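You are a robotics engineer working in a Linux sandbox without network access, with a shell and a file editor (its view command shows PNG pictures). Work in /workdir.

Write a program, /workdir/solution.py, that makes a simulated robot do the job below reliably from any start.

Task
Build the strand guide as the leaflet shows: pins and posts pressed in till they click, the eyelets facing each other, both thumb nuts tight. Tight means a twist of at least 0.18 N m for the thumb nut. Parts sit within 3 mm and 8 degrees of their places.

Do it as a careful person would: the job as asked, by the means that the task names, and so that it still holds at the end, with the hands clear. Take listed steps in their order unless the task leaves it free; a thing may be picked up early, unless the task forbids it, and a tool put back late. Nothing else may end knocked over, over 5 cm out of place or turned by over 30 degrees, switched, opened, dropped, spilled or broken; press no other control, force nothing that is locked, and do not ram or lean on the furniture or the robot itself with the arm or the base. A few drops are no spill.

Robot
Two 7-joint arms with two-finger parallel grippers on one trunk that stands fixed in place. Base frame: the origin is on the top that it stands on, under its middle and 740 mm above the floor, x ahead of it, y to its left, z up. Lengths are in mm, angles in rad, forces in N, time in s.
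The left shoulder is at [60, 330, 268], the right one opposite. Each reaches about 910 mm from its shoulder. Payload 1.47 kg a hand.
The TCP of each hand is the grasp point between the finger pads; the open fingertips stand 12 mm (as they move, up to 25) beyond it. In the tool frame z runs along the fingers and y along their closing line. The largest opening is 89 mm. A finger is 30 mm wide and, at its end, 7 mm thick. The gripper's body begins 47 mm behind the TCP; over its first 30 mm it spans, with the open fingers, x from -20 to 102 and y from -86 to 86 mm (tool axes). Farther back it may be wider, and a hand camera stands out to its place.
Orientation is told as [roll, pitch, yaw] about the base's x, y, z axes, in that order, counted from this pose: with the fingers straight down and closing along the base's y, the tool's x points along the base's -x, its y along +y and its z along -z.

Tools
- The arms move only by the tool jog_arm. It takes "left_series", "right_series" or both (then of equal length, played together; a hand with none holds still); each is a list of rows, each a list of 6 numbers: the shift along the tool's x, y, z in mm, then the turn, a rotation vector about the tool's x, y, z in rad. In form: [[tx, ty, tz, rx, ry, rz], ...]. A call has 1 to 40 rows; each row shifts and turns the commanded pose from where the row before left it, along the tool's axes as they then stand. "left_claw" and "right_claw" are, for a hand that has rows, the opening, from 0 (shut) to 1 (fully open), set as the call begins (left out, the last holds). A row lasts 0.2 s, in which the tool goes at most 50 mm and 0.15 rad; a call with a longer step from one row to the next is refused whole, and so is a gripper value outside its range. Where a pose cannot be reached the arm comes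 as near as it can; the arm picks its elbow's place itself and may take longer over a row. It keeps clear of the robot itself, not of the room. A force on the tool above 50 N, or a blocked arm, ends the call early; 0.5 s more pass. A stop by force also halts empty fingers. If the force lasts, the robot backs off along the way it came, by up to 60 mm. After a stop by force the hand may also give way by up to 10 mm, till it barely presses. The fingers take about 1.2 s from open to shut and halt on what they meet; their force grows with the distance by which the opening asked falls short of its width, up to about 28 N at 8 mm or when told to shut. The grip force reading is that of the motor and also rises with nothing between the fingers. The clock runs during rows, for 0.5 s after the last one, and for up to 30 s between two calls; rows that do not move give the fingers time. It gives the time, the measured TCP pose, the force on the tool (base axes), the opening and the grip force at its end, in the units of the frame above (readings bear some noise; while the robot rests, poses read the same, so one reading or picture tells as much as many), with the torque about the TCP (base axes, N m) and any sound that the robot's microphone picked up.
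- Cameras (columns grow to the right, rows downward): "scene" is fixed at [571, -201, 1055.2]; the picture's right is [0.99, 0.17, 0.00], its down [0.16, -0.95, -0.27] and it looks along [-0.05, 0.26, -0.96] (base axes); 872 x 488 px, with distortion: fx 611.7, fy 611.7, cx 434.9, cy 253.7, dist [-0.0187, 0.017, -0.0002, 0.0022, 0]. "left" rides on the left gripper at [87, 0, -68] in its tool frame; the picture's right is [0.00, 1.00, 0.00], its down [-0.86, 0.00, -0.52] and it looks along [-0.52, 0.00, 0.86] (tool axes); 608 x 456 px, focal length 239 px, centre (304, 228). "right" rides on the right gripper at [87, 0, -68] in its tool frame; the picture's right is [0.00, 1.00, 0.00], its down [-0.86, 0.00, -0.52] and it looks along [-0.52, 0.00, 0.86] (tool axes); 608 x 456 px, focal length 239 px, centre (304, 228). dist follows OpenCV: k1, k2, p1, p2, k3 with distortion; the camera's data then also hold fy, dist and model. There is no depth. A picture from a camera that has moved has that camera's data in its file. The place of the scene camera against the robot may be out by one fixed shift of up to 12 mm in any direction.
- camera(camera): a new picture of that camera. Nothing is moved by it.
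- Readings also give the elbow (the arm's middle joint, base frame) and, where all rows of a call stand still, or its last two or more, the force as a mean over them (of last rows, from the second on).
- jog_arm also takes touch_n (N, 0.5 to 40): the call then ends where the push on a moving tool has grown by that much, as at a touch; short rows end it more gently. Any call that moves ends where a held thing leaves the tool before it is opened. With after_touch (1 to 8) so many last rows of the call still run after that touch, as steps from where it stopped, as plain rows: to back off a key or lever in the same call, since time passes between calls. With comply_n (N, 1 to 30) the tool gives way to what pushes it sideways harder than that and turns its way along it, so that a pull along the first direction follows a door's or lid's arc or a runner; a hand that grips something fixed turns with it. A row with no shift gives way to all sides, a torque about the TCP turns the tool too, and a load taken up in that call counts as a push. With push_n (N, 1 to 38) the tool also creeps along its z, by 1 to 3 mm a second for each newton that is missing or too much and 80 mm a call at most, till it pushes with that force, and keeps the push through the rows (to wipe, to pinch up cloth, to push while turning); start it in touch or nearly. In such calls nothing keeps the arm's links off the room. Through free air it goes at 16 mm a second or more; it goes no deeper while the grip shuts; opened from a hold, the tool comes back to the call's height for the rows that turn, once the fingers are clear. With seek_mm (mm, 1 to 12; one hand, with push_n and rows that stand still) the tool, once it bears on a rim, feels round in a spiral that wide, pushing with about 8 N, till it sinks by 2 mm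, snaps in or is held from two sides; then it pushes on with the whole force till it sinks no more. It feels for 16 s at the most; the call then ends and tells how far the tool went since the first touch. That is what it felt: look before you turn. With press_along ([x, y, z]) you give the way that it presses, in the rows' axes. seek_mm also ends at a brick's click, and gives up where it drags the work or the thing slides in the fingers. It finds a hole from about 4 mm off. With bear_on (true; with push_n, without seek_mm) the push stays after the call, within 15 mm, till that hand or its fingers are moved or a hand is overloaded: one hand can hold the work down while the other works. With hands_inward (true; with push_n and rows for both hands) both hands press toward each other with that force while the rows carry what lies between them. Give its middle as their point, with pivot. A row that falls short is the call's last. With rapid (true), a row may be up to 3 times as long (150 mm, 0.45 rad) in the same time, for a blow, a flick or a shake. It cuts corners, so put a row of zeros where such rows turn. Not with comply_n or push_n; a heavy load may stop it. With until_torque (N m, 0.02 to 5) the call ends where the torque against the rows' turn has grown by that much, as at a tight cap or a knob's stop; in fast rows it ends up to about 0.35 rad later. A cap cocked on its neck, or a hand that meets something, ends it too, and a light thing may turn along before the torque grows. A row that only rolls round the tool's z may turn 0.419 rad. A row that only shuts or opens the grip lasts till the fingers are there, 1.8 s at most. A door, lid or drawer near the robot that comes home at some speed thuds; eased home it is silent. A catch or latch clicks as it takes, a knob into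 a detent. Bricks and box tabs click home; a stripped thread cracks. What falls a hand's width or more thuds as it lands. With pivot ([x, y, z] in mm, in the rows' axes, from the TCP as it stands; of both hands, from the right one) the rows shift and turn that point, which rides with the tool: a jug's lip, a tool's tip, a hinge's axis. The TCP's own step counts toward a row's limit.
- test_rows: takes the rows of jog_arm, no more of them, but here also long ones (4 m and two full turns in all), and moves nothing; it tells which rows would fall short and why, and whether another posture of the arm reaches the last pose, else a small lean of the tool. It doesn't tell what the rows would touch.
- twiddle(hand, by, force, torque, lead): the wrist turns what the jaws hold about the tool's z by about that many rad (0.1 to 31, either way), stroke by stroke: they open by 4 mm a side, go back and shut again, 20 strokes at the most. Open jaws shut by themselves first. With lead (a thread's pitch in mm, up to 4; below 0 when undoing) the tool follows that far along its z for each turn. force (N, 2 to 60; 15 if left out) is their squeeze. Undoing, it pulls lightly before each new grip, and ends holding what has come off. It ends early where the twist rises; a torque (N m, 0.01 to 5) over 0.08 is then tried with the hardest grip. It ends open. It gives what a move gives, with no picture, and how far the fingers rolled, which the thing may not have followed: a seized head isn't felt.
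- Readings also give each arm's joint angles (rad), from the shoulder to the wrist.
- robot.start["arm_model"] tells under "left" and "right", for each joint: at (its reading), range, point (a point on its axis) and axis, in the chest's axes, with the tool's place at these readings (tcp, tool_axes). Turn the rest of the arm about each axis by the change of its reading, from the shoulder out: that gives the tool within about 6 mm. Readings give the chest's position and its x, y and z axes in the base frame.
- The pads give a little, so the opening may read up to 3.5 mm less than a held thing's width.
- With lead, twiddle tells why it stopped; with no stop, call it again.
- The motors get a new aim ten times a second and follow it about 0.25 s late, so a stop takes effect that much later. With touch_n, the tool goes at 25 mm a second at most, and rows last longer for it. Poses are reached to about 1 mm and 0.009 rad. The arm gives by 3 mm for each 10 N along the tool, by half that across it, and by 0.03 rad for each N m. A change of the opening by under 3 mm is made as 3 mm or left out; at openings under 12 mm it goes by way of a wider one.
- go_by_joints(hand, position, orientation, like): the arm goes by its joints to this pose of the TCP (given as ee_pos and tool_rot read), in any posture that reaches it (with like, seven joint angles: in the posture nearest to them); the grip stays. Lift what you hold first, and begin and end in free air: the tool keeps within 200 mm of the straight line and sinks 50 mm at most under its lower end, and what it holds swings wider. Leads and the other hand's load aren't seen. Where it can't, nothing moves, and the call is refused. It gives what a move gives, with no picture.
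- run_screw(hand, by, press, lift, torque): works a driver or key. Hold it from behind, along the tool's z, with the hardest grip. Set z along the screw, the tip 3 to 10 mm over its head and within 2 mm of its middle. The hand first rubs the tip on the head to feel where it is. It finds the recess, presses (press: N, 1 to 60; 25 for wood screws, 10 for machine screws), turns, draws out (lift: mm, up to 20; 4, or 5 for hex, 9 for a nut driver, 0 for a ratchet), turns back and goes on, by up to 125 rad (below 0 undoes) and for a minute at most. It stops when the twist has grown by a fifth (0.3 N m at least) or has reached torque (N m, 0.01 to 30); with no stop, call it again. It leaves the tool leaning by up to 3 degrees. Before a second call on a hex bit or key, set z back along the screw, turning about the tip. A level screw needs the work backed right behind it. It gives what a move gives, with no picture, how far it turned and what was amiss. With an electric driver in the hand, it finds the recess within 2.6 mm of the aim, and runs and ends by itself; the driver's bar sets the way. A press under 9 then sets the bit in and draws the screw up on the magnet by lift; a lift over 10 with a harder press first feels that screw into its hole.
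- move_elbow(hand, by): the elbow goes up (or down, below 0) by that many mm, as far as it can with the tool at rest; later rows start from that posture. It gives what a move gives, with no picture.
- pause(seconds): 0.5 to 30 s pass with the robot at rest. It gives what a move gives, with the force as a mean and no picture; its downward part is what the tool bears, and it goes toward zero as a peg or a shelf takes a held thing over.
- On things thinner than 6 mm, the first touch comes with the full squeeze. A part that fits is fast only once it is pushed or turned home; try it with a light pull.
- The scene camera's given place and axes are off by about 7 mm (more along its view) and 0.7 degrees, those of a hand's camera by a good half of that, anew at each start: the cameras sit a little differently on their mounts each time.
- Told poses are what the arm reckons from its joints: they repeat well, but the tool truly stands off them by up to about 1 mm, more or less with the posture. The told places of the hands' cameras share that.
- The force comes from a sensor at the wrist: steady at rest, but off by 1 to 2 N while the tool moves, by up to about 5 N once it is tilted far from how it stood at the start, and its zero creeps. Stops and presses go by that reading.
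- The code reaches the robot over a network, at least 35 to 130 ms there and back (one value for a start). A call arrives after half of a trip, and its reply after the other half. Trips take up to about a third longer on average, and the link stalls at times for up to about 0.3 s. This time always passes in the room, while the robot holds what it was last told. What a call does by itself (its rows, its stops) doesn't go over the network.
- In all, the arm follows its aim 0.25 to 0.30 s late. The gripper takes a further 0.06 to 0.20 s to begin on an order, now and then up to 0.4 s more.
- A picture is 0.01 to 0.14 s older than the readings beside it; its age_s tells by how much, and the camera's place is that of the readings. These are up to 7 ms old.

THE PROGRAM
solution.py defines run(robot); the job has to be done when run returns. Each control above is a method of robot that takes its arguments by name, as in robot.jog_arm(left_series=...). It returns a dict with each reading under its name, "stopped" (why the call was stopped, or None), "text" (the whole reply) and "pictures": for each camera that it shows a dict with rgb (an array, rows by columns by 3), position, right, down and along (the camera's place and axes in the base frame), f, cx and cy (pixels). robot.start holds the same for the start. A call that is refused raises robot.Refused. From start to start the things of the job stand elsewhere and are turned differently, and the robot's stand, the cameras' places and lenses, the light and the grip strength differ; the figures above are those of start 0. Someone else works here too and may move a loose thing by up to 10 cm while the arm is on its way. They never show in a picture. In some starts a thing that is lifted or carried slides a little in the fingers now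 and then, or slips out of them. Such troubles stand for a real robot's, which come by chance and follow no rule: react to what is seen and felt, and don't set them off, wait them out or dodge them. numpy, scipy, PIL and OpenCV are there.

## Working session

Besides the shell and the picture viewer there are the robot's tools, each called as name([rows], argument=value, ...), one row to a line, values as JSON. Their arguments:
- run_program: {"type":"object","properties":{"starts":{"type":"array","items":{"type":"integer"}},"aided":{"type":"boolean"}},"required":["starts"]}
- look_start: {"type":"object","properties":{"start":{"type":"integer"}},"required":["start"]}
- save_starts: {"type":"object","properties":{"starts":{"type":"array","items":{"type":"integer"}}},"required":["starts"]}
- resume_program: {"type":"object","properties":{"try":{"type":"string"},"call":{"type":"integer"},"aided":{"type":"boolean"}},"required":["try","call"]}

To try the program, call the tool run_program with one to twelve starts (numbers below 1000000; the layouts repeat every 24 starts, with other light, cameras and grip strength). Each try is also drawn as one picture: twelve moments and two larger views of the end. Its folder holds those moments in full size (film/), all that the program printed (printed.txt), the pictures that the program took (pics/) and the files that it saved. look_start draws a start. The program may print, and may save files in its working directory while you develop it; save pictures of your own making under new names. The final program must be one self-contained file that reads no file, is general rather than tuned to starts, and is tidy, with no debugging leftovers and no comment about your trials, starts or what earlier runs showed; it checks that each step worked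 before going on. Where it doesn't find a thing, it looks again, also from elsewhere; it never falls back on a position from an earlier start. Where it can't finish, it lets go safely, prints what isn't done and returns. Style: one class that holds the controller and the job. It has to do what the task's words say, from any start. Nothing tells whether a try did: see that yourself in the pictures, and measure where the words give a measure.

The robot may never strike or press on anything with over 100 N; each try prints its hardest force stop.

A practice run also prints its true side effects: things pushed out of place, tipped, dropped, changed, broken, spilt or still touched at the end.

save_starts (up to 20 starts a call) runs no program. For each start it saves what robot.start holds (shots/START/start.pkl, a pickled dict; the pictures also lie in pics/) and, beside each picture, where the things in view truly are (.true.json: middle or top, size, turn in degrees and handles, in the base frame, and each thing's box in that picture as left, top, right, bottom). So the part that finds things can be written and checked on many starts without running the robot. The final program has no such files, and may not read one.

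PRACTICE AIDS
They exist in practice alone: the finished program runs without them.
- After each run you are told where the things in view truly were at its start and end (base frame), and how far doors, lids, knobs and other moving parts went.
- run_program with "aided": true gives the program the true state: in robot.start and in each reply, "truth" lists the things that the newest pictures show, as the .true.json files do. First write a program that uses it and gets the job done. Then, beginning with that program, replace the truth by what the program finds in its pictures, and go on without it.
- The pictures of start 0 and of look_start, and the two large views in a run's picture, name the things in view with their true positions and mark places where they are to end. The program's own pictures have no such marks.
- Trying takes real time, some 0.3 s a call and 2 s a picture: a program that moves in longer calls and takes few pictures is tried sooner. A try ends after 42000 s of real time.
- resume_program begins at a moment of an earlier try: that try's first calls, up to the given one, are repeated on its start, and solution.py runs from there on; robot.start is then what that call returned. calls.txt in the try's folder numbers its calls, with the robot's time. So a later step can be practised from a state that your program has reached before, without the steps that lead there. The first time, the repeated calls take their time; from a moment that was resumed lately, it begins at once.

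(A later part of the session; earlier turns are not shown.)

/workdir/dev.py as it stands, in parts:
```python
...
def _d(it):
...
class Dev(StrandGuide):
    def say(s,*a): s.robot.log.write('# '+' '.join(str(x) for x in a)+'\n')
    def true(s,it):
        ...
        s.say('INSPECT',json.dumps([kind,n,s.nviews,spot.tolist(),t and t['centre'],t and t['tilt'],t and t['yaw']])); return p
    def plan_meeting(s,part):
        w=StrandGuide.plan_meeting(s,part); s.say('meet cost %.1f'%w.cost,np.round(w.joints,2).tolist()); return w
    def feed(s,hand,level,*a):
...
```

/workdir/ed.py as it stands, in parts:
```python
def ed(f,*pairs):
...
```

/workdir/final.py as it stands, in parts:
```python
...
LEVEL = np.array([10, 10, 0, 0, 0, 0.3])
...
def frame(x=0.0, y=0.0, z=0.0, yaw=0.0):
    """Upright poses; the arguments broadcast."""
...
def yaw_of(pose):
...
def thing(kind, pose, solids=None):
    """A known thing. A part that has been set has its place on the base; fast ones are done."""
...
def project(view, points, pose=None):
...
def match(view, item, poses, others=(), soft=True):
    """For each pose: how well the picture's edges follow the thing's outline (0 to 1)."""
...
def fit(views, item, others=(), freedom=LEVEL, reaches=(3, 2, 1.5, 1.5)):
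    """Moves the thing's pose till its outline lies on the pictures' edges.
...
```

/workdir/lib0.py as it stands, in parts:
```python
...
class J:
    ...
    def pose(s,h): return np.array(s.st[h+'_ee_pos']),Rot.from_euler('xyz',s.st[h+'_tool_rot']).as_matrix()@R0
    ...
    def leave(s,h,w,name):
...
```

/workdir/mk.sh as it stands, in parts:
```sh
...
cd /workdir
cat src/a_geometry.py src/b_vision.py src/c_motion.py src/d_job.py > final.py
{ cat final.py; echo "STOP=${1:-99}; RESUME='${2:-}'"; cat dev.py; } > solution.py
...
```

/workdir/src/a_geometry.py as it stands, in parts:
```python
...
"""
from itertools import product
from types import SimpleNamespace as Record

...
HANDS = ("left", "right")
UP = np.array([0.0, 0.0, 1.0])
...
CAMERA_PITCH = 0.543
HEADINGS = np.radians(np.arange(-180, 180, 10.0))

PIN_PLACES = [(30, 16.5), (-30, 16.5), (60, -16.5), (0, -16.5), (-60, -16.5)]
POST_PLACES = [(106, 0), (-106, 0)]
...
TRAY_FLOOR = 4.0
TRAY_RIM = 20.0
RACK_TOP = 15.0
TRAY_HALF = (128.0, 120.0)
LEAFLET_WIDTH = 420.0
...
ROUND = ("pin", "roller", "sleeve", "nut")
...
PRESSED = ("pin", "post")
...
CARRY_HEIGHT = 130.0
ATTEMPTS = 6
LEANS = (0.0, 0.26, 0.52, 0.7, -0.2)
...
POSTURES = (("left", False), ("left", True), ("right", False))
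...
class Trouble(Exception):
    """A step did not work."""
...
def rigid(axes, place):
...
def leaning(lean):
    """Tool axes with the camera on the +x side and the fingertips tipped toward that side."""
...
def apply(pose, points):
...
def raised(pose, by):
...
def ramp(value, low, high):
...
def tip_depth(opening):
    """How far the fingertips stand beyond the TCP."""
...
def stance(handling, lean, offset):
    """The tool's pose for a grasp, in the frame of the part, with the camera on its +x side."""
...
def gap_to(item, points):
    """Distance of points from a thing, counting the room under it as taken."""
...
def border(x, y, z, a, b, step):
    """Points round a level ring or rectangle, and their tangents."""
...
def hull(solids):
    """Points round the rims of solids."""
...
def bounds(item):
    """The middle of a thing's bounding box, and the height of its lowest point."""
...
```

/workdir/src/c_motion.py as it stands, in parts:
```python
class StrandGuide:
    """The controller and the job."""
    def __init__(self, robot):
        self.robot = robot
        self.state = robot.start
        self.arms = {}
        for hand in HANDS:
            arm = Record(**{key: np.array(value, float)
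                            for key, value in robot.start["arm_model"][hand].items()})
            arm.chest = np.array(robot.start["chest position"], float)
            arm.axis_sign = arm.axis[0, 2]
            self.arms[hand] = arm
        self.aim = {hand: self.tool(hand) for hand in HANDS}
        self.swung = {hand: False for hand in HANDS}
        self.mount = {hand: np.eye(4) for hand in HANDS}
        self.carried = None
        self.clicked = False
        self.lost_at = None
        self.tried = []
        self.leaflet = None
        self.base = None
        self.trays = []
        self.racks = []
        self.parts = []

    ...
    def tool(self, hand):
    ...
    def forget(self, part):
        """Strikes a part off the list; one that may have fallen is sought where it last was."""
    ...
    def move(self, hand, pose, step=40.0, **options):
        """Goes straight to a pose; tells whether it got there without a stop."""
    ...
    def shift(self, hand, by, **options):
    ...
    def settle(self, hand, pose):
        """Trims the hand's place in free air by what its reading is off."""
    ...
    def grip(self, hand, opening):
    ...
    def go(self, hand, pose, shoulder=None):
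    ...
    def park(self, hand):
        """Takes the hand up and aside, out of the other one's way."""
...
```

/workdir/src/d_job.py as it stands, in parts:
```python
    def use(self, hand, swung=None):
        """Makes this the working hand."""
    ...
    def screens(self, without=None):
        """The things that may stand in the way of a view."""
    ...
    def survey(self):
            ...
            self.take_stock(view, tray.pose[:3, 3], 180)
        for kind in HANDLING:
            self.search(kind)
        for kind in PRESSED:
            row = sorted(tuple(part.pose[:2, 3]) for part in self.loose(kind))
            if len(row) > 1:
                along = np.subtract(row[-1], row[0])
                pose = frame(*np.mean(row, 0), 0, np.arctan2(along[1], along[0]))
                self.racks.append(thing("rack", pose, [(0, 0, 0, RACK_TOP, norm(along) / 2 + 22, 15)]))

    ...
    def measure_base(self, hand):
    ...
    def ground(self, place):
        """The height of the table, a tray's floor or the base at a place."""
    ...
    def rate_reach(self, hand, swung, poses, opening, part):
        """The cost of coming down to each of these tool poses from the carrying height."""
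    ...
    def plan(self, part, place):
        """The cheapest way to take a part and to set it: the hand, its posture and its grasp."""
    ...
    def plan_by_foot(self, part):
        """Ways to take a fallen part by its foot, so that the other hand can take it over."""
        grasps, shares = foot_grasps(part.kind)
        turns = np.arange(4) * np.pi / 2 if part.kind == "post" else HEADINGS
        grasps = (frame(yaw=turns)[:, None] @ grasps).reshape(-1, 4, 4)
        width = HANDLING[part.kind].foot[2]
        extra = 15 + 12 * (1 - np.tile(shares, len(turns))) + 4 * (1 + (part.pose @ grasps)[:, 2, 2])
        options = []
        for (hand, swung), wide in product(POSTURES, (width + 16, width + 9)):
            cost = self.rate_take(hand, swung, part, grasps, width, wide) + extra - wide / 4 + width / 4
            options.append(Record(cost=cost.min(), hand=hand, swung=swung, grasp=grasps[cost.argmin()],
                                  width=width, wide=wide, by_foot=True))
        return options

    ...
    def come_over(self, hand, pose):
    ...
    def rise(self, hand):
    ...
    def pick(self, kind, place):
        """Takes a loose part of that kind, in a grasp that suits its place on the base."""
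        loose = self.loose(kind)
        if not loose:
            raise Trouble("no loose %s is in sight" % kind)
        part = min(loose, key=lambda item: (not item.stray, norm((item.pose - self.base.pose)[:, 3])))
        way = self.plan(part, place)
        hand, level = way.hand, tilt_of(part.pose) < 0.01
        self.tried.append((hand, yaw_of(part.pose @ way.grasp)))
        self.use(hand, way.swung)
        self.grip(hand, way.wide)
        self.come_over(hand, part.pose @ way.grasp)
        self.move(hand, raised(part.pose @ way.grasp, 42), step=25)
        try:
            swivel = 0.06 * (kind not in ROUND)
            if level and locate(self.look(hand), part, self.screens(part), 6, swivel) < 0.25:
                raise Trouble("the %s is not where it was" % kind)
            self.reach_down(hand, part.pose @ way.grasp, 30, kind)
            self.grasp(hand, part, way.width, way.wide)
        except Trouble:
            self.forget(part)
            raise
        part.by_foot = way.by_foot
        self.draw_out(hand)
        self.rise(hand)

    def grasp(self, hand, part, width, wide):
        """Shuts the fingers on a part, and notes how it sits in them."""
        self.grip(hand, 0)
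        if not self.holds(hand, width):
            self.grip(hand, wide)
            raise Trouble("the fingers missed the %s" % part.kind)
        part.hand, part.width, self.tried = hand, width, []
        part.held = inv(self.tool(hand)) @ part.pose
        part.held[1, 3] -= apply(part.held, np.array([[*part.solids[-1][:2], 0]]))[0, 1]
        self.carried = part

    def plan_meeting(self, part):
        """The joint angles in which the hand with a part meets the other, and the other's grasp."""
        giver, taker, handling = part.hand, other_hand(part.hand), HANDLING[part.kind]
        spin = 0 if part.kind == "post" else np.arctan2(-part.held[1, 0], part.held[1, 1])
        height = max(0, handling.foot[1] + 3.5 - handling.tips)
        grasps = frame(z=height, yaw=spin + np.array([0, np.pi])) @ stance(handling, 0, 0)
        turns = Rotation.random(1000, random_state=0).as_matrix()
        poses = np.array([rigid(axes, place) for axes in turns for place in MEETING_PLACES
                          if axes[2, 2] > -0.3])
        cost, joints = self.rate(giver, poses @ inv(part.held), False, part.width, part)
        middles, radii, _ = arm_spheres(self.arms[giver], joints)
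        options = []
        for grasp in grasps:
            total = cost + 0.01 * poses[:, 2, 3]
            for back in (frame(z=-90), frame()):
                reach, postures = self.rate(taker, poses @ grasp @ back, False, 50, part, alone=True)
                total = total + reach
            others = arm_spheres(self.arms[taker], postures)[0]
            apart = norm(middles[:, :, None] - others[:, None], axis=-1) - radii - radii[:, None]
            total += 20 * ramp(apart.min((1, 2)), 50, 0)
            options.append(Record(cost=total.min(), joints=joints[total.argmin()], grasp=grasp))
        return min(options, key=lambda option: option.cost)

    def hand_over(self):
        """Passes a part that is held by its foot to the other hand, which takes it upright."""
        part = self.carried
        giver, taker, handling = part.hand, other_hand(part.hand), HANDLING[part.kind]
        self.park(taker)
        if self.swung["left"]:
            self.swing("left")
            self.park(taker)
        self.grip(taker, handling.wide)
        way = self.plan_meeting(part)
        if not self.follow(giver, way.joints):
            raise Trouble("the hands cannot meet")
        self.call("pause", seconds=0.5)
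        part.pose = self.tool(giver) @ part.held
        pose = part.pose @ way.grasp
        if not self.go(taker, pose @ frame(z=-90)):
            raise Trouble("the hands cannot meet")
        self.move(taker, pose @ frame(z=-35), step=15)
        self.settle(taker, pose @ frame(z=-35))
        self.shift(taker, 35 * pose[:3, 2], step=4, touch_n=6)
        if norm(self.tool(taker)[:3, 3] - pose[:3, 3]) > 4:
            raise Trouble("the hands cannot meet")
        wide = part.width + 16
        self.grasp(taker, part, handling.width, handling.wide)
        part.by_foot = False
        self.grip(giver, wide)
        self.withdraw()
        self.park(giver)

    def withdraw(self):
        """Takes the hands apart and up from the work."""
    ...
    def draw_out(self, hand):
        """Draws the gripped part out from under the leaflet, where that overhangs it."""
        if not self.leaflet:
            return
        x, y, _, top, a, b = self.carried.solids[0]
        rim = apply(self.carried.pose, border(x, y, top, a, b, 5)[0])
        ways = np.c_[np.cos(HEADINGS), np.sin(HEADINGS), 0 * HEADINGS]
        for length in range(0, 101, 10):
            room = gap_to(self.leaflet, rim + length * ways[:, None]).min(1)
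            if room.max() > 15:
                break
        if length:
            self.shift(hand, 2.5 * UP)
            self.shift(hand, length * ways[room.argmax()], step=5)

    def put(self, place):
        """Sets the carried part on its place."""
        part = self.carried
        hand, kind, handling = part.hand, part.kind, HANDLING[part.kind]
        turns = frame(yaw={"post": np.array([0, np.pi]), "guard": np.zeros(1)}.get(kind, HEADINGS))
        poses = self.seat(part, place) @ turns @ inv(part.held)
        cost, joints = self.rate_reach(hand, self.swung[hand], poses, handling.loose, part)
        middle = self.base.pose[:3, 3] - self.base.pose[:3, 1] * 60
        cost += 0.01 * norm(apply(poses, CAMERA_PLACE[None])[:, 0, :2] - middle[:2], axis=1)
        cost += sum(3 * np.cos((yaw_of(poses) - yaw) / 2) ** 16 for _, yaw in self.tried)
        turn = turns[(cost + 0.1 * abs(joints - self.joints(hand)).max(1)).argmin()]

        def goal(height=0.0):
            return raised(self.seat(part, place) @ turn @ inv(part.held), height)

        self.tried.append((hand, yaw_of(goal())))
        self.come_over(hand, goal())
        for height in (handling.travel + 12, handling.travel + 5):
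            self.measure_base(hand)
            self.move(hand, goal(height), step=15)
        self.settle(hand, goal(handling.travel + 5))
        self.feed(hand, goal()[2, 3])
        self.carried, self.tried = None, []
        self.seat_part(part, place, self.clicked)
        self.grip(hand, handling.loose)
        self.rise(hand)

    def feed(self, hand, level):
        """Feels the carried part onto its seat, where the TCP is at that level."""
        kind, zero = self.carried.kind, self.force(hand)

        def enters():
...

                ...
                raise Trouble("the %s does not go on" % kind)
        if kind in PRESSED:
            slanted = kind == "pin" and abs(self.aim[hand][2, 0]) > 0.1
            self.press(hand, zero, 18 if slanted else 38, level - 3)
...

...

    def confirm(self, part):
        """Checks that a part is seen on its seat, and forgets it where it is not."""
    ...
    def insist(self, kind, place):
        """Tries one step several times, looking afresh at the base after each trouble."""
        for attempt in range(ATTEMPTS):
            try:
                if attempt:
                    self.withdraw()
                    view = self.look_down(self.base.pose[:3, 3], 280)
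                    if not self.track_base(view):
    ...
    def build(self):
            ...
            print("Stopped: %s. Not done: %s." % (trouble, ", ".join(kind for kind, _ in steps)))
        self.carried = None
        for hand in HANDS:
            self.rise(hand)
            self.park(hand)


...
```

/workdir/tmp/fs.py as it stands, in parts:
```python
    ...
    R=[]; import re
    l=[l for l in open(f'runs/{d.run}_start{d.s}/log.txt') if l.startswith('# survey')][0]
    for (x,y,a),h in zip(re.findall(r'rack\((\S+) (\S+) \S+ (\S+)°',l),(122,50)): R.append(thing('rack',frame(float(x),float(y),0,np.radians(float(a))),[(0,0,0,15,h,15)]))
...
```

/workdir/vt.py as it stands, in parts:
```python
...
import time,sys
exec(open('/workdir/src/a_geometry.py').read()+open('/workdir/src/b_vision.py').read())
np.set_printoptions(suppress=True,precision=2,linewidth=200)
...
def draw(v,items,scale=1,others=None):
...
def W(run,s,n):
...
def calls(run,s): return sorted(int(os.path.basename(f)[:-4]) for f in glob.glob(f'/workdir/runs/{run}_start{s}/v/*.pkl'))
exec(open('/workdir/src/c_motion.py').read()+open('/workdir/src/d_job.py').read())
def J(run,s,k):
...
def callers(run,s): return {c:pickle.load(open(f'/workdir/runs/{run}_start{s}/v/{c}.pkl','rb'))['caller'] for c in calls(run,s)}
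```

View /workdir/tmp/m.png

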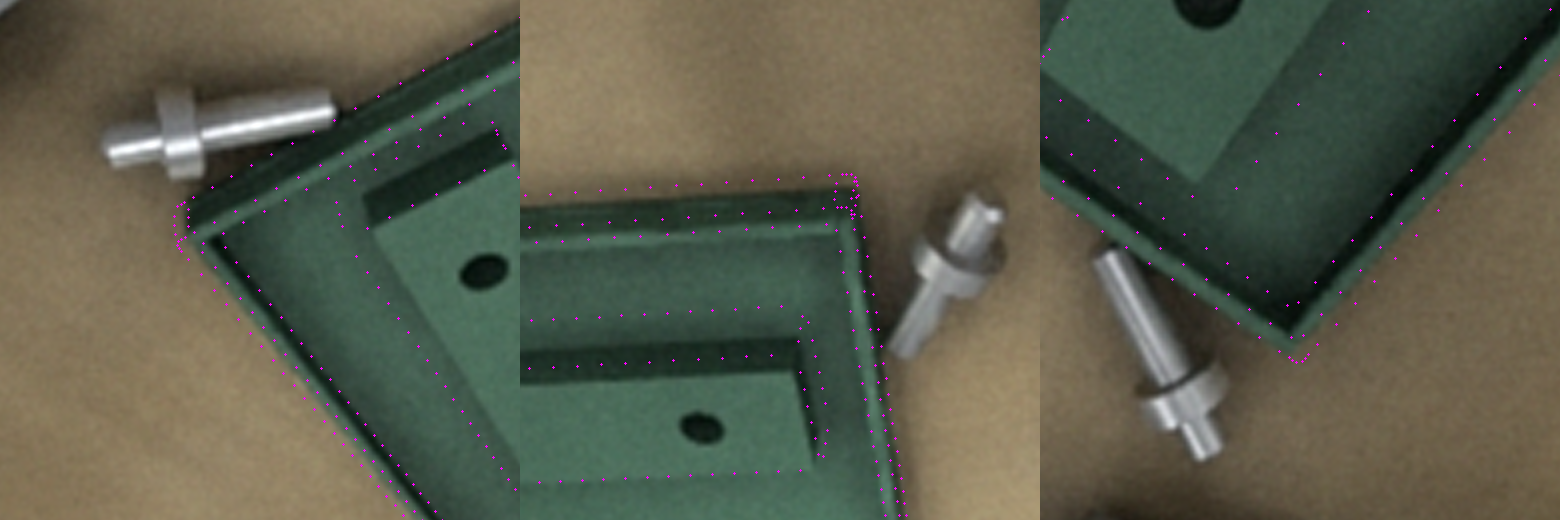

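```bash
cd /workdir && OMP_NUM_THREADS=1 python3 - <<'E'
exec(open('vt.py').read())
def mk(pose,hx,hy,rim,w=3): return thing('tray',pose,[(s*(hx-w/2),0,0,rim,w/2,hy) for s in (-1,1)]+[(0,s*(hy-w/2),0,rim,hx,w/2) for s in (-1,1)])
run,s='031',16
C=callers(run,s); j=J(run,s,0); T=j.trays[1].pose
V_=[W(run,s,n) for n,c in C.items() if c in('look_down','pick')]
V_=[v for v in V_ if norm(v.pose[:2,3]-T[:2,3])<330][:30:2]
R=[]
for hx,hy,rim in product((132,133,134),(124,125,126),(12,13,14)):
    t=mk(T,hx,hy,rim); fit(V_,t,(),LEVEL,(2,1.5,1.5)); R.append((np.mean([match(v,t,t.pose[None],(),False)[0] for v in V_]),hx,hy,rim,t.pose[:2,3]))
for r in sorted(R,key=lambda r:-r[0])[:8]: print(r)
_,hx,hy,rim,p=max(R,key=lambda r:r[0]); t=mk(frame(*p,0,yaw_of(T)),hx,hy,rim); fit(V_,t,(),LEVEL,(2,1.5))
ims=[]
for n in (519,522,525):
    v=W('031',16,n); r=v.d.racks[0]; r=thing('rack',r.pose,[(0,0,4,15,r.solids[0][4]-2,13)])
    im=draw(v,[t,r],4)
    c=project(v,np.array([325,-20,10.]))*4
    x,y=int(c[0]),int(c[1]); ims.append(im[max(0,y-260):max(0,y-260)+520,max(0,x-260):max(0,x-260)+520])
cv2.imwrite('tmp/m.png',np.hstack(ims)[...,::-1])
E
```

```text
(np.float64(0.5231210290468941), 134, 126, 12, array([ 289.18, -183.19]))
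(np.float64(0.5130049482047219), 134, 126, 13, array([ 289.15, -183.63]))
(np.float64(0.5079269910955095), 134, 125, 13, array([ 288.99, -183.62]))
(np.float64(0.48464826454227555), 134, 126, 14, array([ 289.62, -183.94]))
(np.float64(0.484500827127478), 134, 125, 14, array([ 289.12, -183.16]))
(np.float64(0.480803472325521), 134, 125, 12, array([ 289.87, -184.35]))
(np.float64(0.47895843593633536), 134, 124, 13, array([ 289.15, -183.88]))
(np.float64(0.47188699673943707), 133, 126, 12, array([ 288.19, -183.87]))
```

View /workdir/tmp/m.png

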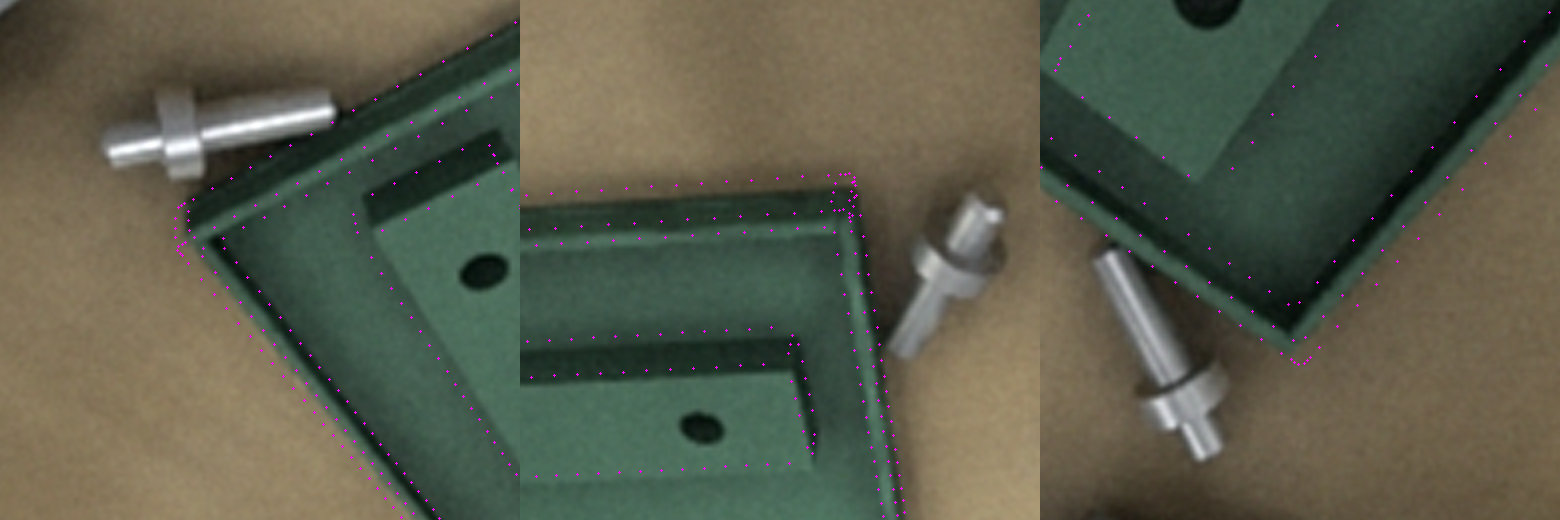

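```bash
cd /workdir && python3 - <<'E'
from ed import *
ed('a_geometry.py','TRAY_RIM = 20.0','TRAY_RIM = 13.0','TRAY_HALF = (128.0, 120.0)','TRAY_HALF = (134.0, 126.0)')
ed('d_job.py','norm(along) / 2 + 22, 15)]','norm(along) / 2 + 21, 14)]')
E
for d in runs/0{1,2}*; do f=$d/log.txt; [ -f $f ] || continue; if ! grep -q dropping $f; then grep -H "thud\|left the tool\|has left" $f | cut -c1-260 | head -3; fi; done | sed 's/runs\///; s/\/log.txt//' | head -40; ls runs | wc -l; ls runs | tr '\n' ' '
```

```text
024_start12:232 354s jog_a l  [ 389.1 -170.9  131.1] F[ 0.3  0.2 -0.3] w2.3  stopped in row 6 (left hand): the held thing left the tool 
024_start12:# TROUBLE the roller has left the fingers
024_start15:83 132s go_by r  [418.7  58.  130.5] F[-0.2  0.  -0.1] w0.0 [0.79, 0.3, 0.04, 1.95, -0.02, 0.89, 0.44] stopped (right hand): the held thing left the tool 
024_start15:# TROUBLE the pin has left the fingers
024_start2:261 417s jog_a r  [ 310.4 -224.9  131. ] F[-0.3 -0.2 -0.1] w2.0  stopped in row 6 (right hand): the held thing left the tool 
024_start2:# TROUBLE the roller has left the fingers
024_start5:487 689s jog_a l  [720.9 161.1 130.1] F[0.  0.7 0.3] w20.8   heard: thud
024_start5:# TROUBLE the nut has left the fingers
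024_start5:488 689s jog_a l  [721.  161.1 130.1] F[0.  0.7 0.3] w0.0  stopped in row 1 (left hand): the held thing left the tool 
026_start13:108 183s jog_a l {'claw': 1.0} [436.5 -27.4 130.4] F[0.2 0.1 0.3] w88.8   heard: thud
026_start13:169 275s jog_a l {'claw': 1.0} [780.6 209.7 133.2] F[0.4 0.5 0.2] w88.8   heard: thud
026_start13:241 376s jog_a l {'claw': 1.0} [599.4  78.6 134.1] F[0.2 0.6 0.1] w88.8   heard: thud | hardest press of base, trunk or arm so far: 36 N
026_start16:108 181s jog_a l {'claw': 1.0} [401.5 -65.3 130. ] F[ 0.  -0.2  0.3] w87.2   heard: thud
026_start16:169 270s jog_a l {'claw': 1.0} [766.4 188.2 131. ] F[-0.2  0.   0.2] w88.8   heard: thud
026_start16:215 328s jog_a l {'claw': 1.0} [698.9 177.6 129.1] F[ 0.1 -0.5  0.2] w88.8   heard: thud
026_start17:81 141s jog_a r  [266.8 -65.4 125.7] F[ 0.6 -0.7  0.3] w0.0  stopped in row 5 (right hand): the held thing left the tool 
026_start17:140 236s jog_a r {'claw': 1.0} [ 274.9 -154.4  129. ] F[ 0.6 -0.8  0.1] w88.8   heard: thud
026_start17:174 287s jog_a l {'claw': 1.0} [788.5 206.7 130.9] F[0.6 0.1 0.2] w88.8   heard: thud
026_start20:136 226s jog_a r {'claw': 1.0} [ 270.3 -147.2  129.2] F[0.  0.  0.3] w88.8   heard: thud
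026_start20:170 274s jog_a l {'claw': 1.0} [767.3 180.7 130.9] F[ 0.  -0.3  0.7] w88.8   heard: thud
026_start20:254 388s jog_a l {'claw': 1.0} [572.5 -32.6 132.2] F[ 0.3 -0.3  1. ] w88.8   heard: thud | hardest press of base, trunk or arm so far: 56 N
027_start14:125 180s go_by r  [365.4  33.8 173.2] F[ 0.3 -0.2 -0.7] w0.0 [0.81, 0.08, 0.06, 2.1, 0.0, 0.96, 1.05] stopped (right hand): the held thing left the tool heard: thud
027_start14:# TROUBLE the pin has left the fingers
66
002_start1 004_start0 005_start0 006_start0 007_start0 008_start0 009_start0 010_start0 011_start0 012_start0 013_start0 014_start0 014_start11 014_start18 015_start18 017_start14 017_start9 019_start0 020_start0 020_start15 020_start19 020_start2 020_start3 020_start33 020_start35 020_start4 020_start44 020_start6 020_start62 020_start8 021_start0 022_start0 022_start1 022_start2 022_start3 023_start1 023_start4 023_start5 024_start0 024_start10 024_start11 024_start12 024_start15 024_start2 024_start3 024_start4 024_start5 024_start6 024_start7 024_start8 025_start11 026_start13 026_start16 026_start17 026_start20 027_start11 027_start14 027_start3 027_start4 027_start7 027_start9 028_start9 029_start9 030_start13 030_start16 031_start16 
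```

```bash
cd /workdir && sed -n 484,567p runs/031_start16/log.txt | cut -c1-200 | grep -v "pause\|go_by"; echo; sed -n 304,343p runs/031_start16/log.txt | cut -c1-200 | grep -v "pause\|go_by"
```

```text
416 670s jog_a l  [463.8 120.3  74.6] F[ 0.1 -0.1  0.2] w8.1   
417 camera left
# base True base(455.5 134.1 0.0 34.8° f0.41) true-est [ 0.5 -1.1  0. ] tilt 0 yaw 35.0
418 671s jog_a l  [464.5 119.9  67.3] F[ 0.1 -0.2  0.3] w8.1   
419 672s jog_a l  [464.7 120.9  68.4] F[ 0.1 -0.3  0.3] w8.1   
420 673s jog_a l  [465.  121.   67.1] F[0.1 0.  0.4] w8.1   
# load pin(463.9 120.2 29.9 -65.3° f0.27) true-est [-1.   0.8  0.1] tilt 4 yaw 80.0
# feed level 52.7
421 674s jog_a l {'touch': 4} [465.3 120.6  62.8] F[-0.1  0.   0.9] w8.1  stopped in row 5 (left hand): F changed by as much as was asked 
422 676s jog_a l  [465.2 120.6  62.8] F[0.1 0.2 4.1] w8.1   
423 676s jog_a l  [465.3 120.5  62.8] F[-1.6  1.   8.3] w8.1   
424 677s jog_a l  [465.6 120.2  62.7] F[-2.7  1.3 11.8] w8.1   
425 678s jog_a l  [465.1 120.6  62.6] F[-0.2 -0.2  1.1] w8.1   
426 696s jog_a l {'seek': 4} [463.7 113.2  58.4] F[10.5  6.2  7.5] w8.1   the left tool went since the first touch: [-2.0, -6.6, -4.2]
427 696s jog_a l  [464.4 113.6  58.1] F[ 2.   3.9 13.7] w8.1   
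428 698s jog_a l  [464.8 113.7  57.8] F[-0.9  1.9 17.6] w8.1   
429 698s jog_a l  [464.7 113.6  57.6] F[-2.6  2.7 23.6] w8.1   
430 700s jog_a l  [464.6 113.7  57.5] F[-2.5  1.4 27.8] w8.1   
431 700s jog_a l  [464.8 113.5  56.9] F[-3.   1.8 32. ] w8.1   
432 701s jog_a l  [464.8 113.7  56.3] F[-1.7  0.1 34.2] w8.1   
433 702s jog_a l  [464.8 113.6  56.1] F[-4.9  1.7 41.6] w8.1   
434 703s jog_a l  [464.5 113.2  56.1] F[9.5 4.5 7. ] w8.1   
435 704s jog_a l  [464.6 113.1  56.2] F[7.5 2.4 4.3] w8.1   
436 705s jog_a l  [464.8 113.2  56.2] F[3.8 0.4 4.5] w8.1   
437 706s jog_a l  [465.  113.1  56.2] F[3.6 0.1 1.3] w8.1   
438 707s jog_a l  [465.1 113.2  56.2] F[ 2.4 -0.8  2.5] w8.1   
439 708s jog_a l  [465.3 112.8  56.2] F[ 1.2 -0.5  1.1] w8.1   
440 709s jog_a l {'claw': 0.25} [465.2 112.9  56.1] F[ 0.  -0.3  0.4] w21.6   
441 711s jog_a l  [465.  112.9 124.7] F[ 0.1 -0.1  0.3] w21.6   
442 712s jog_a l {'claw': 0.0} [465.  112.9 124.6] F[0.  0.  0.3] w0.0   
445 camera left
# base True base(452.7 132.9 0.0 34.6° f0.41) true-est [0.3 0.1 0. ] tilt 0 yaw 35.0
446 716s jog_a l  [461.8 119.9  87.9] F[0.  0.  0.5] w0.0   
447 718s jog_a l {'touch': 4} [462.8 118.7  79.3] F[0.1 0.  1.8] w0.0  stopped in row 8 (left hand): F changed by as much as was asked 
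448 719s jog_a l  [461.9 119.2  79.5] F[ 0.2 -0.7  3.7] w0.0   
449 720s jog_a l  [462.6 119.6  79.1] F[-0.2 -0.5  6.6] w0.0   
450 721s jog_a l  [462.4 120.   78.7] F[ 0.4 -0.6  7.7] w0.0   
451 722s jog_a l  [462.6 119.8  78.6] F[-0.4  1.1 11.9] w0.0   
452 723s jog_a l  [462.8 119.6  78.5] F[-0.5  1.3 15. ] w0.0   
453 724s jog_a l  [462.7 119.5  78.4] F[ 0.7 -0.4 17.3] w0.0   
454 724s jog_a l  [462.6 119.5  78.3] F[ 0.8 -0.3 20.4] w0.0   
455 726s jog_a l  [462.7 119.4  78.2] F[ 0.9 -0.1 23.5] w0.0   
456 726s jog_a l  [462.7 119.2  78.1] F[ 0.8  0.2 26.6] w0.0   
457 728s jog_a l  [462.6 119.1  78.1] F[ 1.6 -0.1 27.7] w0.0   
458 728s jog_a l  [462.8 119.   77.9] F[ 1.2 -1.2 30.7] w0.0   
459 729s jog_a l  [462.9 119.   77.8] F[ 0.6 -2.2 33.7] w0.0   
460 730s jog_a l  [462.9 119.   77.7] F[ 1.4 -2.3 36.7] w0.0   
461 731s jog_a l  [462.9 119.   77.6] F[ 1.4 -3.7 39. ] w0.0   
462 732s jog_a l  [463.  119.1  77.5] F[ 1.6 -3.6 42.2] w0.0   
463 733s jog_a l  [462.8 119.1  77.4] F[ 2.9 -4.3 44.8] w0.0   
464 734s jog_a l  [462.1 119.5  78.4] F[-0.7  0.8  2.4] w0.0   
465 736s jog_a l  [461.9 119.6 130.4] F[ 0.  -0.2  0.4] w0.0   
# TROUBLE the pin did not click
466 737s jog_a l  [461.9 119.6 130.1] F[ 0.1 -0.3  0.4] w0.0   
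467 738s jog_a r  [ 560.  -430.   449.7] F[-0.1  0.5 -0.6] w31.6   
468 740s jog_a l {'claw': 1.0} [461.9 119.6 130.1] F[ 0.1 -0.2  0.4] w88.8   
471 camera left
# base True base(453.2 133.1 0.0 34.6° f0.41) true-est [-0.2 -0.1  0. ] tilt 0 yaw 35.0
472 745s jog_a l {'claw': 0.0} [398.4 132.8 184.3] F[-0.4  0.   0.1] w0.0   
475 camera left
# base True base(452.8 133.2 0.0 34.6° f0.41) true-est [ 0.2 -0.2  0. ] tilt 0 yaw 35.0
476 750s jog_a l  [462.4 120.   87.9] F[ 0.  -0.1  0.6] w0.0   
477 752s jog_a l {'touch': 4} [462.9 119.8  78.1] F[-0.4  0.1  1.6] w0.0  stopped in row 8 (left hand): F changed by as much as was asked 
478 754s jog_a l  [462.9 119.8  78. ] F[-0.2  0.   3.9] w0.0   
479 754s jog_a l  [462.8 119.8  78. ] F[-0.2  0.4  7.1] w0.0   
480 755s jog_a l  [463.  119.6  77.9] F[-1.8  1.  11. ] w0.0   
481 756s jog_a l  [463.1 119.3  77.8] F[-1.9  1.3 14.2] w0.0   
482 757s jog_a l  [463.1 119.2  77.9] F[-2.4  0.3 17.2] w0.0   
483 758s jog_a l  [463.1 119.2  77.8] F[-1.4 -0.1 18.3] w0.0   
484 759s jog_a l  [463.2 119.2  77.7] F[-1.9 -1.2 21.1] w0.0   
485 760s jog_a l  [463.3 119.1  77.6] F[-1.8 -0.9 24.2] w0.0   
486 761s jog_a l  [463.5 119.4  77.5] F[-0.8 -2.4 26.6] w0.0   
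487 762s jog_a l  [461.7 123.7  72.5] F[-0.9  2.2 23.6] w0.0   heard: snap
488 763s jog_a l  [461.6 124.   72.7] F[-0.5  0.1  1.5] w0.0   
489 764s jog_a l  [461.3 123.6 130.4] F[ 0.  -0.3  0.3] w0.0   
490 camera left
# base True base(452.6 133.1 0.0 34.6° f0.41) true-est [ 0.4 -0.1  0. ] tilt 0 yaw 35.0
# confirm pin(462.0 119.5 8.0 34.6° f0.27) true-est [ 0.  -0.5  0. ] tilt 1 yaw 83.0 

267 camera right
# base True base(453.3 134.1 0.0 35.5° f0.41) true-est [ 1.7 -0.1  0. ] tilt 0 yaw 36.0
268 421s jog_a r  [511.7 154.8  74. ] F[-0.1 -0.1 -0.2] w8.1   
269 camera right
# base True base(453.4 134.4 0.0 35.5° f0.41) true-est [ 1.6 -0.4  0. ] tilt 0 yaw 36.0
270 422s jog_a r  [511.  155.6  67.4] F[0.  0.2 0. ] w8.1   
271 423s jog_a r  [512.3 156.1  67. ] F[-0.4  0.  -0.1] w8.1   
272 424s jog_a r  [511.9 155.   68. ] F[-0.3  0.1  0. ] w8.1   
# load pin(511.9 154.9 29.6 75.6° f0.26) true-est [ 1.1  0.1 -3.6] tilt 4 yaw -92.0
# feed level 52.4
273 425s jog_a r {'touch': 4} [511.9 155.1  63.2] F[-0.2  0.1 -0.2] w8.1  stopped in row 5 (right hand): F changed by as much as was asked 
274 426s jog_a r  [511.9 155.2  63.2] F[-0.9 -0.7  2.4] w8.1   
275 427s jog_a r  [511.9 155.2  63.1] F[-1.9 -1.7  5.4] w8.1   
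276 428s jog_a r  [511.8 155.1  62.7] F[-1.4 -1.6  6.6] w8.1   
277 429s jog_a r  [511.7 155.   62.1] F[-1.2 -1.1  8.4] w8.1   
278 430s jog_a r  [511.6 154.8  61.9] F[-0.6 -0.3  9.9] w8.1   
279 431s jog_a r  [511.6 154.8  61.7] F[-1.8 -0.9 12.1] w8.1   
280 432s jog_a r  [511.6 155.1  61.8] F[2.5 0.5 0.1] w8.1   
281 449s jog_a r {'seek': 4} [513.3 155.4  57.7] F[-1.   1.9  6.6] w8.1   the right tool went since the first touch: [1.5, 0.3, -3.8]
282 450s jog_a r  [513.5 155.6  57.7] F[-3.1 -1.1 10.1] w8.1   
283 451s jog_a r  [513.4 155.5  57.6] F[-2.8 -1.7 13.8] w8.1   
284 452s jog_a r  [513.1 155.7  57.4] F[-2.2 -1.2 16.5] w8.1   
285 453s jog_a r  [512.5 156.2  57.2] F[-2.  -1.3 19.1] w8.1   
286 454s jog_a r  [512.4 156.2  56.8] F[-0.5  0.9 20.2] w8.1   
287 455s jog_a r  [513.  156.4  52.5] F[-0.7 -0.2 20.4] w8.1   
288 456s jog_a r  [512.9 156.4  52.5] F[-1.6 -0.5 23.1] w8.1   
289 457s jog_a r  [512.9 156.4  52.5] F[-2.7 -2.8 27.4] w8.1   
290 458s jog_a r  [512.8 156.2  52.1] F[-2.6 -1.6 30. ] w8.1   
291 459s jog_a r  [512.3 155.6  49. ] F[ 0.8 -0.7  0.6] w8.1  stopped in row 2 (right hand): F passed its limit at 50 N (the readings are from after the stop) heard: snap
292 460s jog_a r  [512.3 155.6  49. ] F[-0.3 -0.7  0.4] w8.1   
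293 461s jog_a r {'claw': 0.25} [512.2 155.6  48.9] F[-0.1  0.2  0. ] w21.6   
294 463s jog_a r  [510.3 153.3 129.9] F[-0.3  0.2  0. ] w21.6   
295 camera right
# base True base(453.6 133.2 0.0 35.1° f0.41) true-est [ 2.4 -0.2  0. ] tilt 0 yaw 35.0
# confirm pin(512.2 154.2 8.0 35.1° f0.26) true-est [1.8 1.8 1. ] tilt 6 yaw -90.0 
```

```bash
cd /workdir && python3 - <<'E'
from ed import *
ed('a_geometry.py','ATTEMPTS = 6','ATTEMPTS = 10',
'HEADINGS = np.radians(np.arange(-180, 180, 10.0))\n','HEADINGS = np.radians(np.arange(-180, 180, 10.0))\nDIRECTIONS = np.c_[np.cos(HEADINGS), np.sin(HEADINGS), 0 * HEADINGS]\n')
ed('c_motion.py','        self.tried = []\n        self.leaflet','        self.tried = []\n        self.drags = 0\n        self.leaflet')
ed('d_job.py',
# by-foot: camera on the foot side
'''        extra = 15 + 12 * (1 - np.tile(shares, len(turns))) + 4 * (1 + (part.pose @ grasps)[:, 2, 2])
''','''        extra = 15 + 12 * (1 - np.tile(shares, len(turns))) + 3 * (grasps[:, 2, 0] > 0)
        extra += 4 * (1 + (part.pose @ grasps)[:, 2, 2])
''',
'''        way = self.plan(part, place)
        hand, level''','''        way = self.plan(part, place)
        if part.stray and way.cost > 27 + 8 * self.drags:
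            self.drag(part)
            raise Trouble("the %s had to be drawn into the open" % kind)
        hand, level''',
'''        part.by_foot = way.by_foot
''','''        part.by_foot, part.home = way.by_foot, part.pose
''',
'''        grasps = frame(z=height, yaw=spin + np.array([0, np.pi])) @ stance(handling, 0, 0)
''','''        quarters = np.arange(0, 4, 1 if part.kind in ROUND else 2)
        grasps = frame(z=height, yaw=spin + quarters * np.pi / 2) @ stance(handling, 0, 0)
''',
'''        for grasp in grasps:
            total = cost + 0.01 * poses[:, 2, 3]
''','''        for grasp in grasps:
            # Jaws that close across the giver's jaws take out the tilt which those leave.
            total = cost + 0.01 * poses[:, 2, 3] + 14 * abs((part.held @ grasp)[1, 1])
''',
'total += 20 * ramp(apart.min((1, 2)), 50, 0)','total += 20 * ramp(apart.min((1, 2)), 50, 0) + 50 * (apart.min((1, 2)) < 10)',
'''        part.by_foot = False
''','''        part.by_foot = False
        part.home = frame(*part.home[:2, 3], self.ground(part.home[:3, 3]))
''',
'''        ways = np.c_[np.cos(HEADINGS), np.sin(HEADINGS), 0 * HEADINGS]
''','',
'length * ways[:, None]','length * DIRECTIONS[:, None]','length * ways[room','length * DIRECTIONS[room',
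'''        for height in (handling.travel + 12, handling.travel + 5):
            self.measure_base(hand)
            self.move(hand, goal(height), step=15)
        self.settle''','''        self.measure_base(hand)
        self.move(hand, goal(handling.travel + 12), step=15)
        self.measure_base(hand)
        if part.stray or len(self.tried) > 1:
            self.sound(hand, goal(handling.travel))
        self.move(hand, goal(handling.travel + 5), step=15)
        self.settle''',
'''    def feed(self, hand, level):''','''    def sound(self, hand, rim):
        """Feels how low the carried part hangs, by a touch beside the pose that meets the rim."""
        beside = rim @ frame(y=7)
        self.move(hand, raised(beside, 9))
        if self.shift(hand, -18 * UP, step=2, touch_n=3):
            raise Trouble("the %s does not reach its place" % self.carried.kind)
        lower = self.tool(hand)[2, 3] - beside[2, 3]
        self.carried.held = inv(rim) @ raised(rim @ self.carried.held, -lower)
        self.shift(hand, 5 * UP)

    def feed(self, hand, level):''',
'        if kind in PRESSED:\n','        if kind in PRESSED and not self.carried.stray:\n',
'''    def grasp(self, hand, part, width, wide):''','''    def drag(self, part):
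        """Draws a fallen part into the open, with the shut fingertips on its top."""
        points = apply(part.pose, hull(part.solids))
        top = points[points[:, 2] > points[:, 2].max() - 0.7].mean(0)
        middle, lowest = bounds(part)
        round_it = np.vstack([border(*middle[:2], lowest + 4, r, 0, 10)[0] for r in (12, 22, 32)])

        def room(points, by):
            moved = points + by * DIRECTIONS[:, None]
            return np.min([gap_to(item, moved) for item in self.screens(part)], 0)

        options = []
        for (hand, swung), ahead, turn in product(POSTURES, (-9, 0, 8), (0, np.pi)):
            # A part that rolls goes half as far, and has to stay under the fingertips.
            length = 2 * (12 - ahead)
            starts, ends = (frame(*top, HEADINGS) @ frame(x, 0, tip_depth(0), turn)
                            @ rigid(leaning(0), 0) for x in (ahead, ahead + length))
            cost = self.rate_reach(hand, swung, np.vstack([starts, ends]), 0, part)[0]
            cost = cost.reshape(2, -1).max(0) + 3 * (swung != self.swung[hand]) - length / 8
            cost += 60 * (room(round_it, length / 2) < 0).mean(1)
            cost += sum(3 * np.maximum(-room(points, by).min(1), 0) for by in (4, 8, length / 2))
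            best = cost.argmin()
            options.append(Record(cost=cost[best], hand=hand, swung=swung, start=starts[best],
                                  by=length * DIRECTIONS[best]))
        way = min(options, key=lambda option: option.cost)
        self.drags, self.tried = self.drags + 1, []
        self.use(way.hand, way.swung)
        self.grip(way.hand, 0)
        self.come_over(way.hand, way.start)
        self.move(way.hand, raised(way.start, 12), step=25)
        self.settle(way.hand, raised(way.start, 12))
        self.shift(way.hand, -18 * UP, step=2, touch_n=3)
        self.shift(way.hand, -1.5 * UP)
        self.shift(way.hand, way.by, step=3, touch_n=12)
        self.forget(part)

    def grasp(self, hand, part, width, wide):''',
'''    def confirm(self, part):''','''    def set_aside(self):
        """Puts the carried part down where it was taken, and lets go of it."""
        part = self.carried
        pose = part.home @ inv(part.held)
        self.go(part.hand, raised(pose, CARRY_HEIGHT - pose[2, 3]))
        self.shift(part.hand, UP * (pose[2, 3] - 5 - self.aim[part.hand][2, 3]), step=5, touch_n=5)
        part.pose, part.stray = self.tool(part.hand) @ part.held, True
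        self.carried, self.tried = None, []
        self.forget(part)
        self.grip(part.hand, part.width + 14)
        self.rise(part.hand)

    def confirm(self, part):''',
'''        for attempt in range(ATTEMPTS):
            try:
                if attempt:
                    self.withdraw()
''','''        self.drags = 0
        for attempt in range(ATTEMPTS):
            try:
                if attempt:
                    self.withdraw()
                    if self.carried and len(self.tried) > 2:
                        self.set_aside()
''',
'''        self.carried = None
        for hand in HANDS:
            self.rise(hand)
            self.park(hand)
''','''        with suppress(Trouble):
            self.withdraw()
            if self.carried:
                self.set_aside()
        for hand in HANDS:
            self.rise(hand)
            self.park(hand)
''')
ed('a_geometry.py','from itertools import product\n','from contextlib import suppress\nfrom itertools import product\n')
ed('dev.py','''    def plan_meeting(s,part):
        w=StrandGuide.plan_meeting(s,part); s.say('meet cost %.1f'%w.cost,''','''    def drag(s,part):
        s.say('drag',_d(part),s.true(part)); StrandGuide.drag(s,part)
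    def plan_meeting(s,part):
        w=StrandGuide.plan_meeting(s,part); s.say('meet cost %.1f par %.1f'%(w.cost,abs((part.held@w.grasp)[1,1])),''')
E
cat > mkd.sh <<'E'
#!/bin/bash
# mkd.sh stop drops skip [resume]
cd /workdir; ./mk.sh $1 $4; { echo "DROPS=$2; SKIP=$3"; cat tmp/dropper.py; } >> solution.py; python3 -m py_compile solution.py
E
chmod +x mkd.sh; ./mkd.sh 5 "range(5)" "()"
```

```text
(no output)
```

run_program(starts=[16,17,18], aided=true)

```text
start 16: the program ran to its end; ended at 1229 s after 728 calls; force stops 0; side effects: none; picture: runs/032_start16/film.png
truly, at the start (base frame, mm): strand guide base middle [456.0, 134.0, 29.0], turned 36.0 degrees; grooved roller middle [269.0, -296.0, 11.0], turned 34.0 degrees; grooved roller middle [335.0, -252.0, 11.0], turned 34.0 degrees; grooved roller middle [401.0, -207.0, 11.0], turned 34.0 degrees; grooved roller middle [260.0, -212.0, 11.0], turned 34.0 degrees; grooved roller middle [326.0, -167.0, 11.0], turned 34.0 degrees; spacer sleeve middle [767.0, 197.0, 15.0], turned 34.0 degrees; spacer sleeve middle [820.0, 233.0, 15.0], turned 34.0 degrees; roller guard middle [708.0, 342.0, 33.0], turned 34.0 degrees; axle pin middle [160.0, -170.0, 25.0], turned 34.0 degrees; axle pin middle [202.0, -143.0, 25.0], turned 34.0 degrees; axle pin middle [243.0, -115.0, 25.0], turned 34.0 degrees; axle pin middle [285.0, -87.0, 25.0], turned 34.0 degrees; axle pin middle [326.0, -59.0, 25.0], turned 34.0 degrees; eyelet post middle [729.0, 249.0, 22.0], turned 34.0 degrees; thumb nut middle [710.0, 170.0, 12.0], turned 34.0 degrees
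truly, at the end (base frame, mm): 
Setback: the pin has left the fingers.
Setback: the pin has left the fingers.
Setback: the pin has left the fingers.
Setback: the fingers missed the pin.
Setback: the pin has left the fingers.
Setback: the pin has left the fingers.
Setback: the pin had to be drawn into the open.
Setback: the pin had to be drawn into the open.
Setback: the pin had to be drawn into the open.
Setback: the pin had to be drawn into the open.
Setback: the pin had to be drawn into the open.
Setback: the pin had to be drawn into the open.
Setback: the pin had to be drawn into the open.
Setback: the pin had to be drawn into the open.
Setback: the pin had to be drawn into the open.
Stopped: the pin could not be set. Not done: pin, roller, roller, roller, roller, roller, post, post, sleeve, sleeve, guard, nut, nut.
t=1229 calls=728

start 17: the program ran to its end; ended at 986 s after 570 calls; force stops 0; side effects: none; picture: runs/032_start17/film.png
truly, at the start (base frame, mm): strand guide base middle [435.0, 125.0, 29.0], turned 49.0 degrees; grooved roller middle [257.0, -276.0, 11.0], turned 36.0 degrees; grooved roller middle [322.0, -229.0, 11.0], turned 36.0 degrees; grooved roller middle [387.0, -182.0, 11.0], turned 36.0 degrees; grooved roller middle [246.0, -191.0, 11.0], turned 36.0 degrees; grooved roller middle [311.0, -145.0, 11.0], turned 36.0 degrees; spacer sleeve middle [788.0, 214.0, 15.0], turned 58.0 degrees; spacer sleeve middle [822.0, 268.0, 15.0], turned 58.0 degrees; roller guard middle [676.0, 323.0, 33.0], turned 58.0 degrees; axle pin middle [145.0, -153.0, 25.0], turned 36.0 degrees; axle pin middle [185.0, -124.0, 25.0], turned 36.0 degrees; axle pin middle [226.0, -95.0, 25.0], turned 36.0 degrees; axle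 pin middle [266.0, -66.0, 25.0], turned 36.0 degrees; axle pin middle [307.0, -37.0, 25.0], turned 36.0 degrees; eyelet post middle [731.0, 246.0, 22.0], turned 58.0 degrees; thumb nut middle [746.0, 166.0, 12.0], turned 58.0 degrees
truly, at the end (base frame, mm): strand guide base middle [435.0, 125.0, 29.0], turned 49.0 degrees; grooved roller middle [254.0, -284.0, 11.0], turned 33.0 degrees; grooved roller middle [321.0, -240.0, 11.0], turned 33.0 degrees; grooved roller middle [387.0, -196.0, 11.0], turned 33.0 degrees; grooved roller middle [246.0, -199.0, 11.0], turned 33.0 degrees; grooved roller middle [313.0, -156.0, 11.0], turned 33.0 degrees; spacer sleeve middle [788.0, 214.0, 15.0], turned 58.0 degrees; spacer sleeve middle [822.0, 268.0, 15.0], turned 58.0 degrees; roller guard middle [676.0, 323.0, 33.0], turned 58.0 degrees; axle pin middle [146.0, -157.0, 25.0], turned 33.0 degrees; axle pin middle [188.0, -130.0, 25.0], turned 33.0 degrees; axle pin middle [274.0, -46.0, 11.0], turned 111.0 degrees; axle pin middle [403.0, 114.0, 28.0], turned 55.0 degrees; axle pin middle [442.0, 159.0, 28.0], turned -33.0 degrees; eyelet post middle [731.0, 246.0, 22.0], turned 58.0 degrees; thumb nut middle [746.0, 166.0, 12.0], turned 58.0 degrees
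Setback: the pin has left the fingers.
Setback: the pin has left the fingers.
Setback: the pin had to be drawn into the open.
Setback: the pin had to be drawn into the open.
Setback: the pin has left the fingers.
Setback: the pin had to be drawn into the open.
Setback: the fingers missed the pin.
Setback: the pin had to be drawn into the open.
Setback: the fingers missed the pin.
Setback: the fingers missed the pin.
Setback: the pin had to be drawn into the open.
Setback: the fingers missed the pin.
Setback: the pin had to be drawn into the open.
Setback: the pin has left the fingers.
Stopped: the pin could not be set. Not done: pin, pin, pin, roller, roller, roller, roller, roller, post, post, sleeve, sleeve, guard, nut, nut.
t=986 calls=570

start 18: the program ran to its end; ended at 1213 s after 743 calls; force stops 2, the hardest at 50 N; side effects: none; picture: runs/032_start18/film.png
truly, at the start (base frame, mm): strand guide base middle [376.0, 150.0, 29.0], turned 44.0 degrees; grooved roller middle [208.0, -260.0, 11.0], turned 47.0 degrees; grooved roller middle [263.0, -202.0, 11.0], turned 47.0 degrees; grooved roller middle [317.0, -143.0, 11.0], turned 47.0 degrees; grooved roller middle [181.0, -180.0, 11.0], turned 47.0 degrees; grooved roller middle [235.0, -121.0, 11.0], turned 47.0 degrees; spacer sleeve middle [701.0, 191.0, 15.0], turned 41.0 degrees; spacer sleeve middle [749.0, 233.0, 15.0], turned 41.0 degrees; roller guard middle [625.0, 327.0, 33.0], turned 41.0 degrees; axle pin middle [74.0, -163.0, 25.0], turned 47.0 degrees; axle pin middle [108.0, -126.0, 25.0], turned 47.0 degrees; axle pin middle [142.0, -89.0, 25.0], turned 47.0 degrees; axle pin middle [176.0, -53.0, 25.0], turned 47.0 degrees; axle pin middle [210.0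, -16.0, 25.0], turned 47.0 degrees; eyelet post middle [656.0, 238.0, 22.0], turned 41.0 degrees; thumb nut middle [647.0, 157.0, 12.0], turned 41.0 degrees
truly, at the end (base frame, mm): strand guide base middle [376.0, 152.0, 29.0], turned 43.0 degrees; grooved roller middle [208.0, -261.0, 11.0], turned 47.0 degrees; grooved roller middle [263.0, -202.0, 11.0], turned 47.0 degrees; grooved roller middle [317.0, -143.0, 11.0], turned 47.0 degrees; grooved roller middle [180.0, -181.0, 11.0], turned 47.0 degrees; grooved roller middle [235.0, -122.0, 11.0], turned 47.0 degrees; spacer sleeve middle [701.0, 191.0, 15.0], turned 41.0 degrees; spacer sleeve middle [749.0, 233.0, 15.0], turned 41.0 degrees; roller guard middle [625.0, 327.0, 33.0], turned 41.0 degrees; axle pin middle [345.0, 99.0, 29.0], turned -94.0 degrees; axle pin middle [387.0, 140.0, 29.0], turned 17.0 degrees; axle pin middle [431.0, 181.0, 28.0], turned 179.0 degrees; axle pin middle [343.0, 143.0, 28.0], turned -94.0 degrees; axle pin middle [386.0, 184.0, 28.0], turned -150.0 degrees; eyelet post middle [656.0, 238.0, 22.0], turned 41.0 degrees; thumb nut middle [647.0, 157.0, 12.0], turned 41.0 degrees
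Setback: the pin has left the fingers.
Setback: the pin has left the fingers.
Setback: the pin had to be drawn into the open.
Setback: the pin had to be drawn into the open.
Setback: the pin had to be drawn into the open.
Setback: the pin had to be drawn into the open.
Setback: the pin has left the fingers.
Setback: the pin has left the fingers.
Setback: the pin had to be drawn into the open.
Setback: the pin has left the fingers.
Setback: the pin has left the fingers.
Stopped: dev stop. Not done: roller, roller, roller, roller, roller, post, post, sleeve, sleeve, guard, nut, nut.
t=1213 calls=743
```

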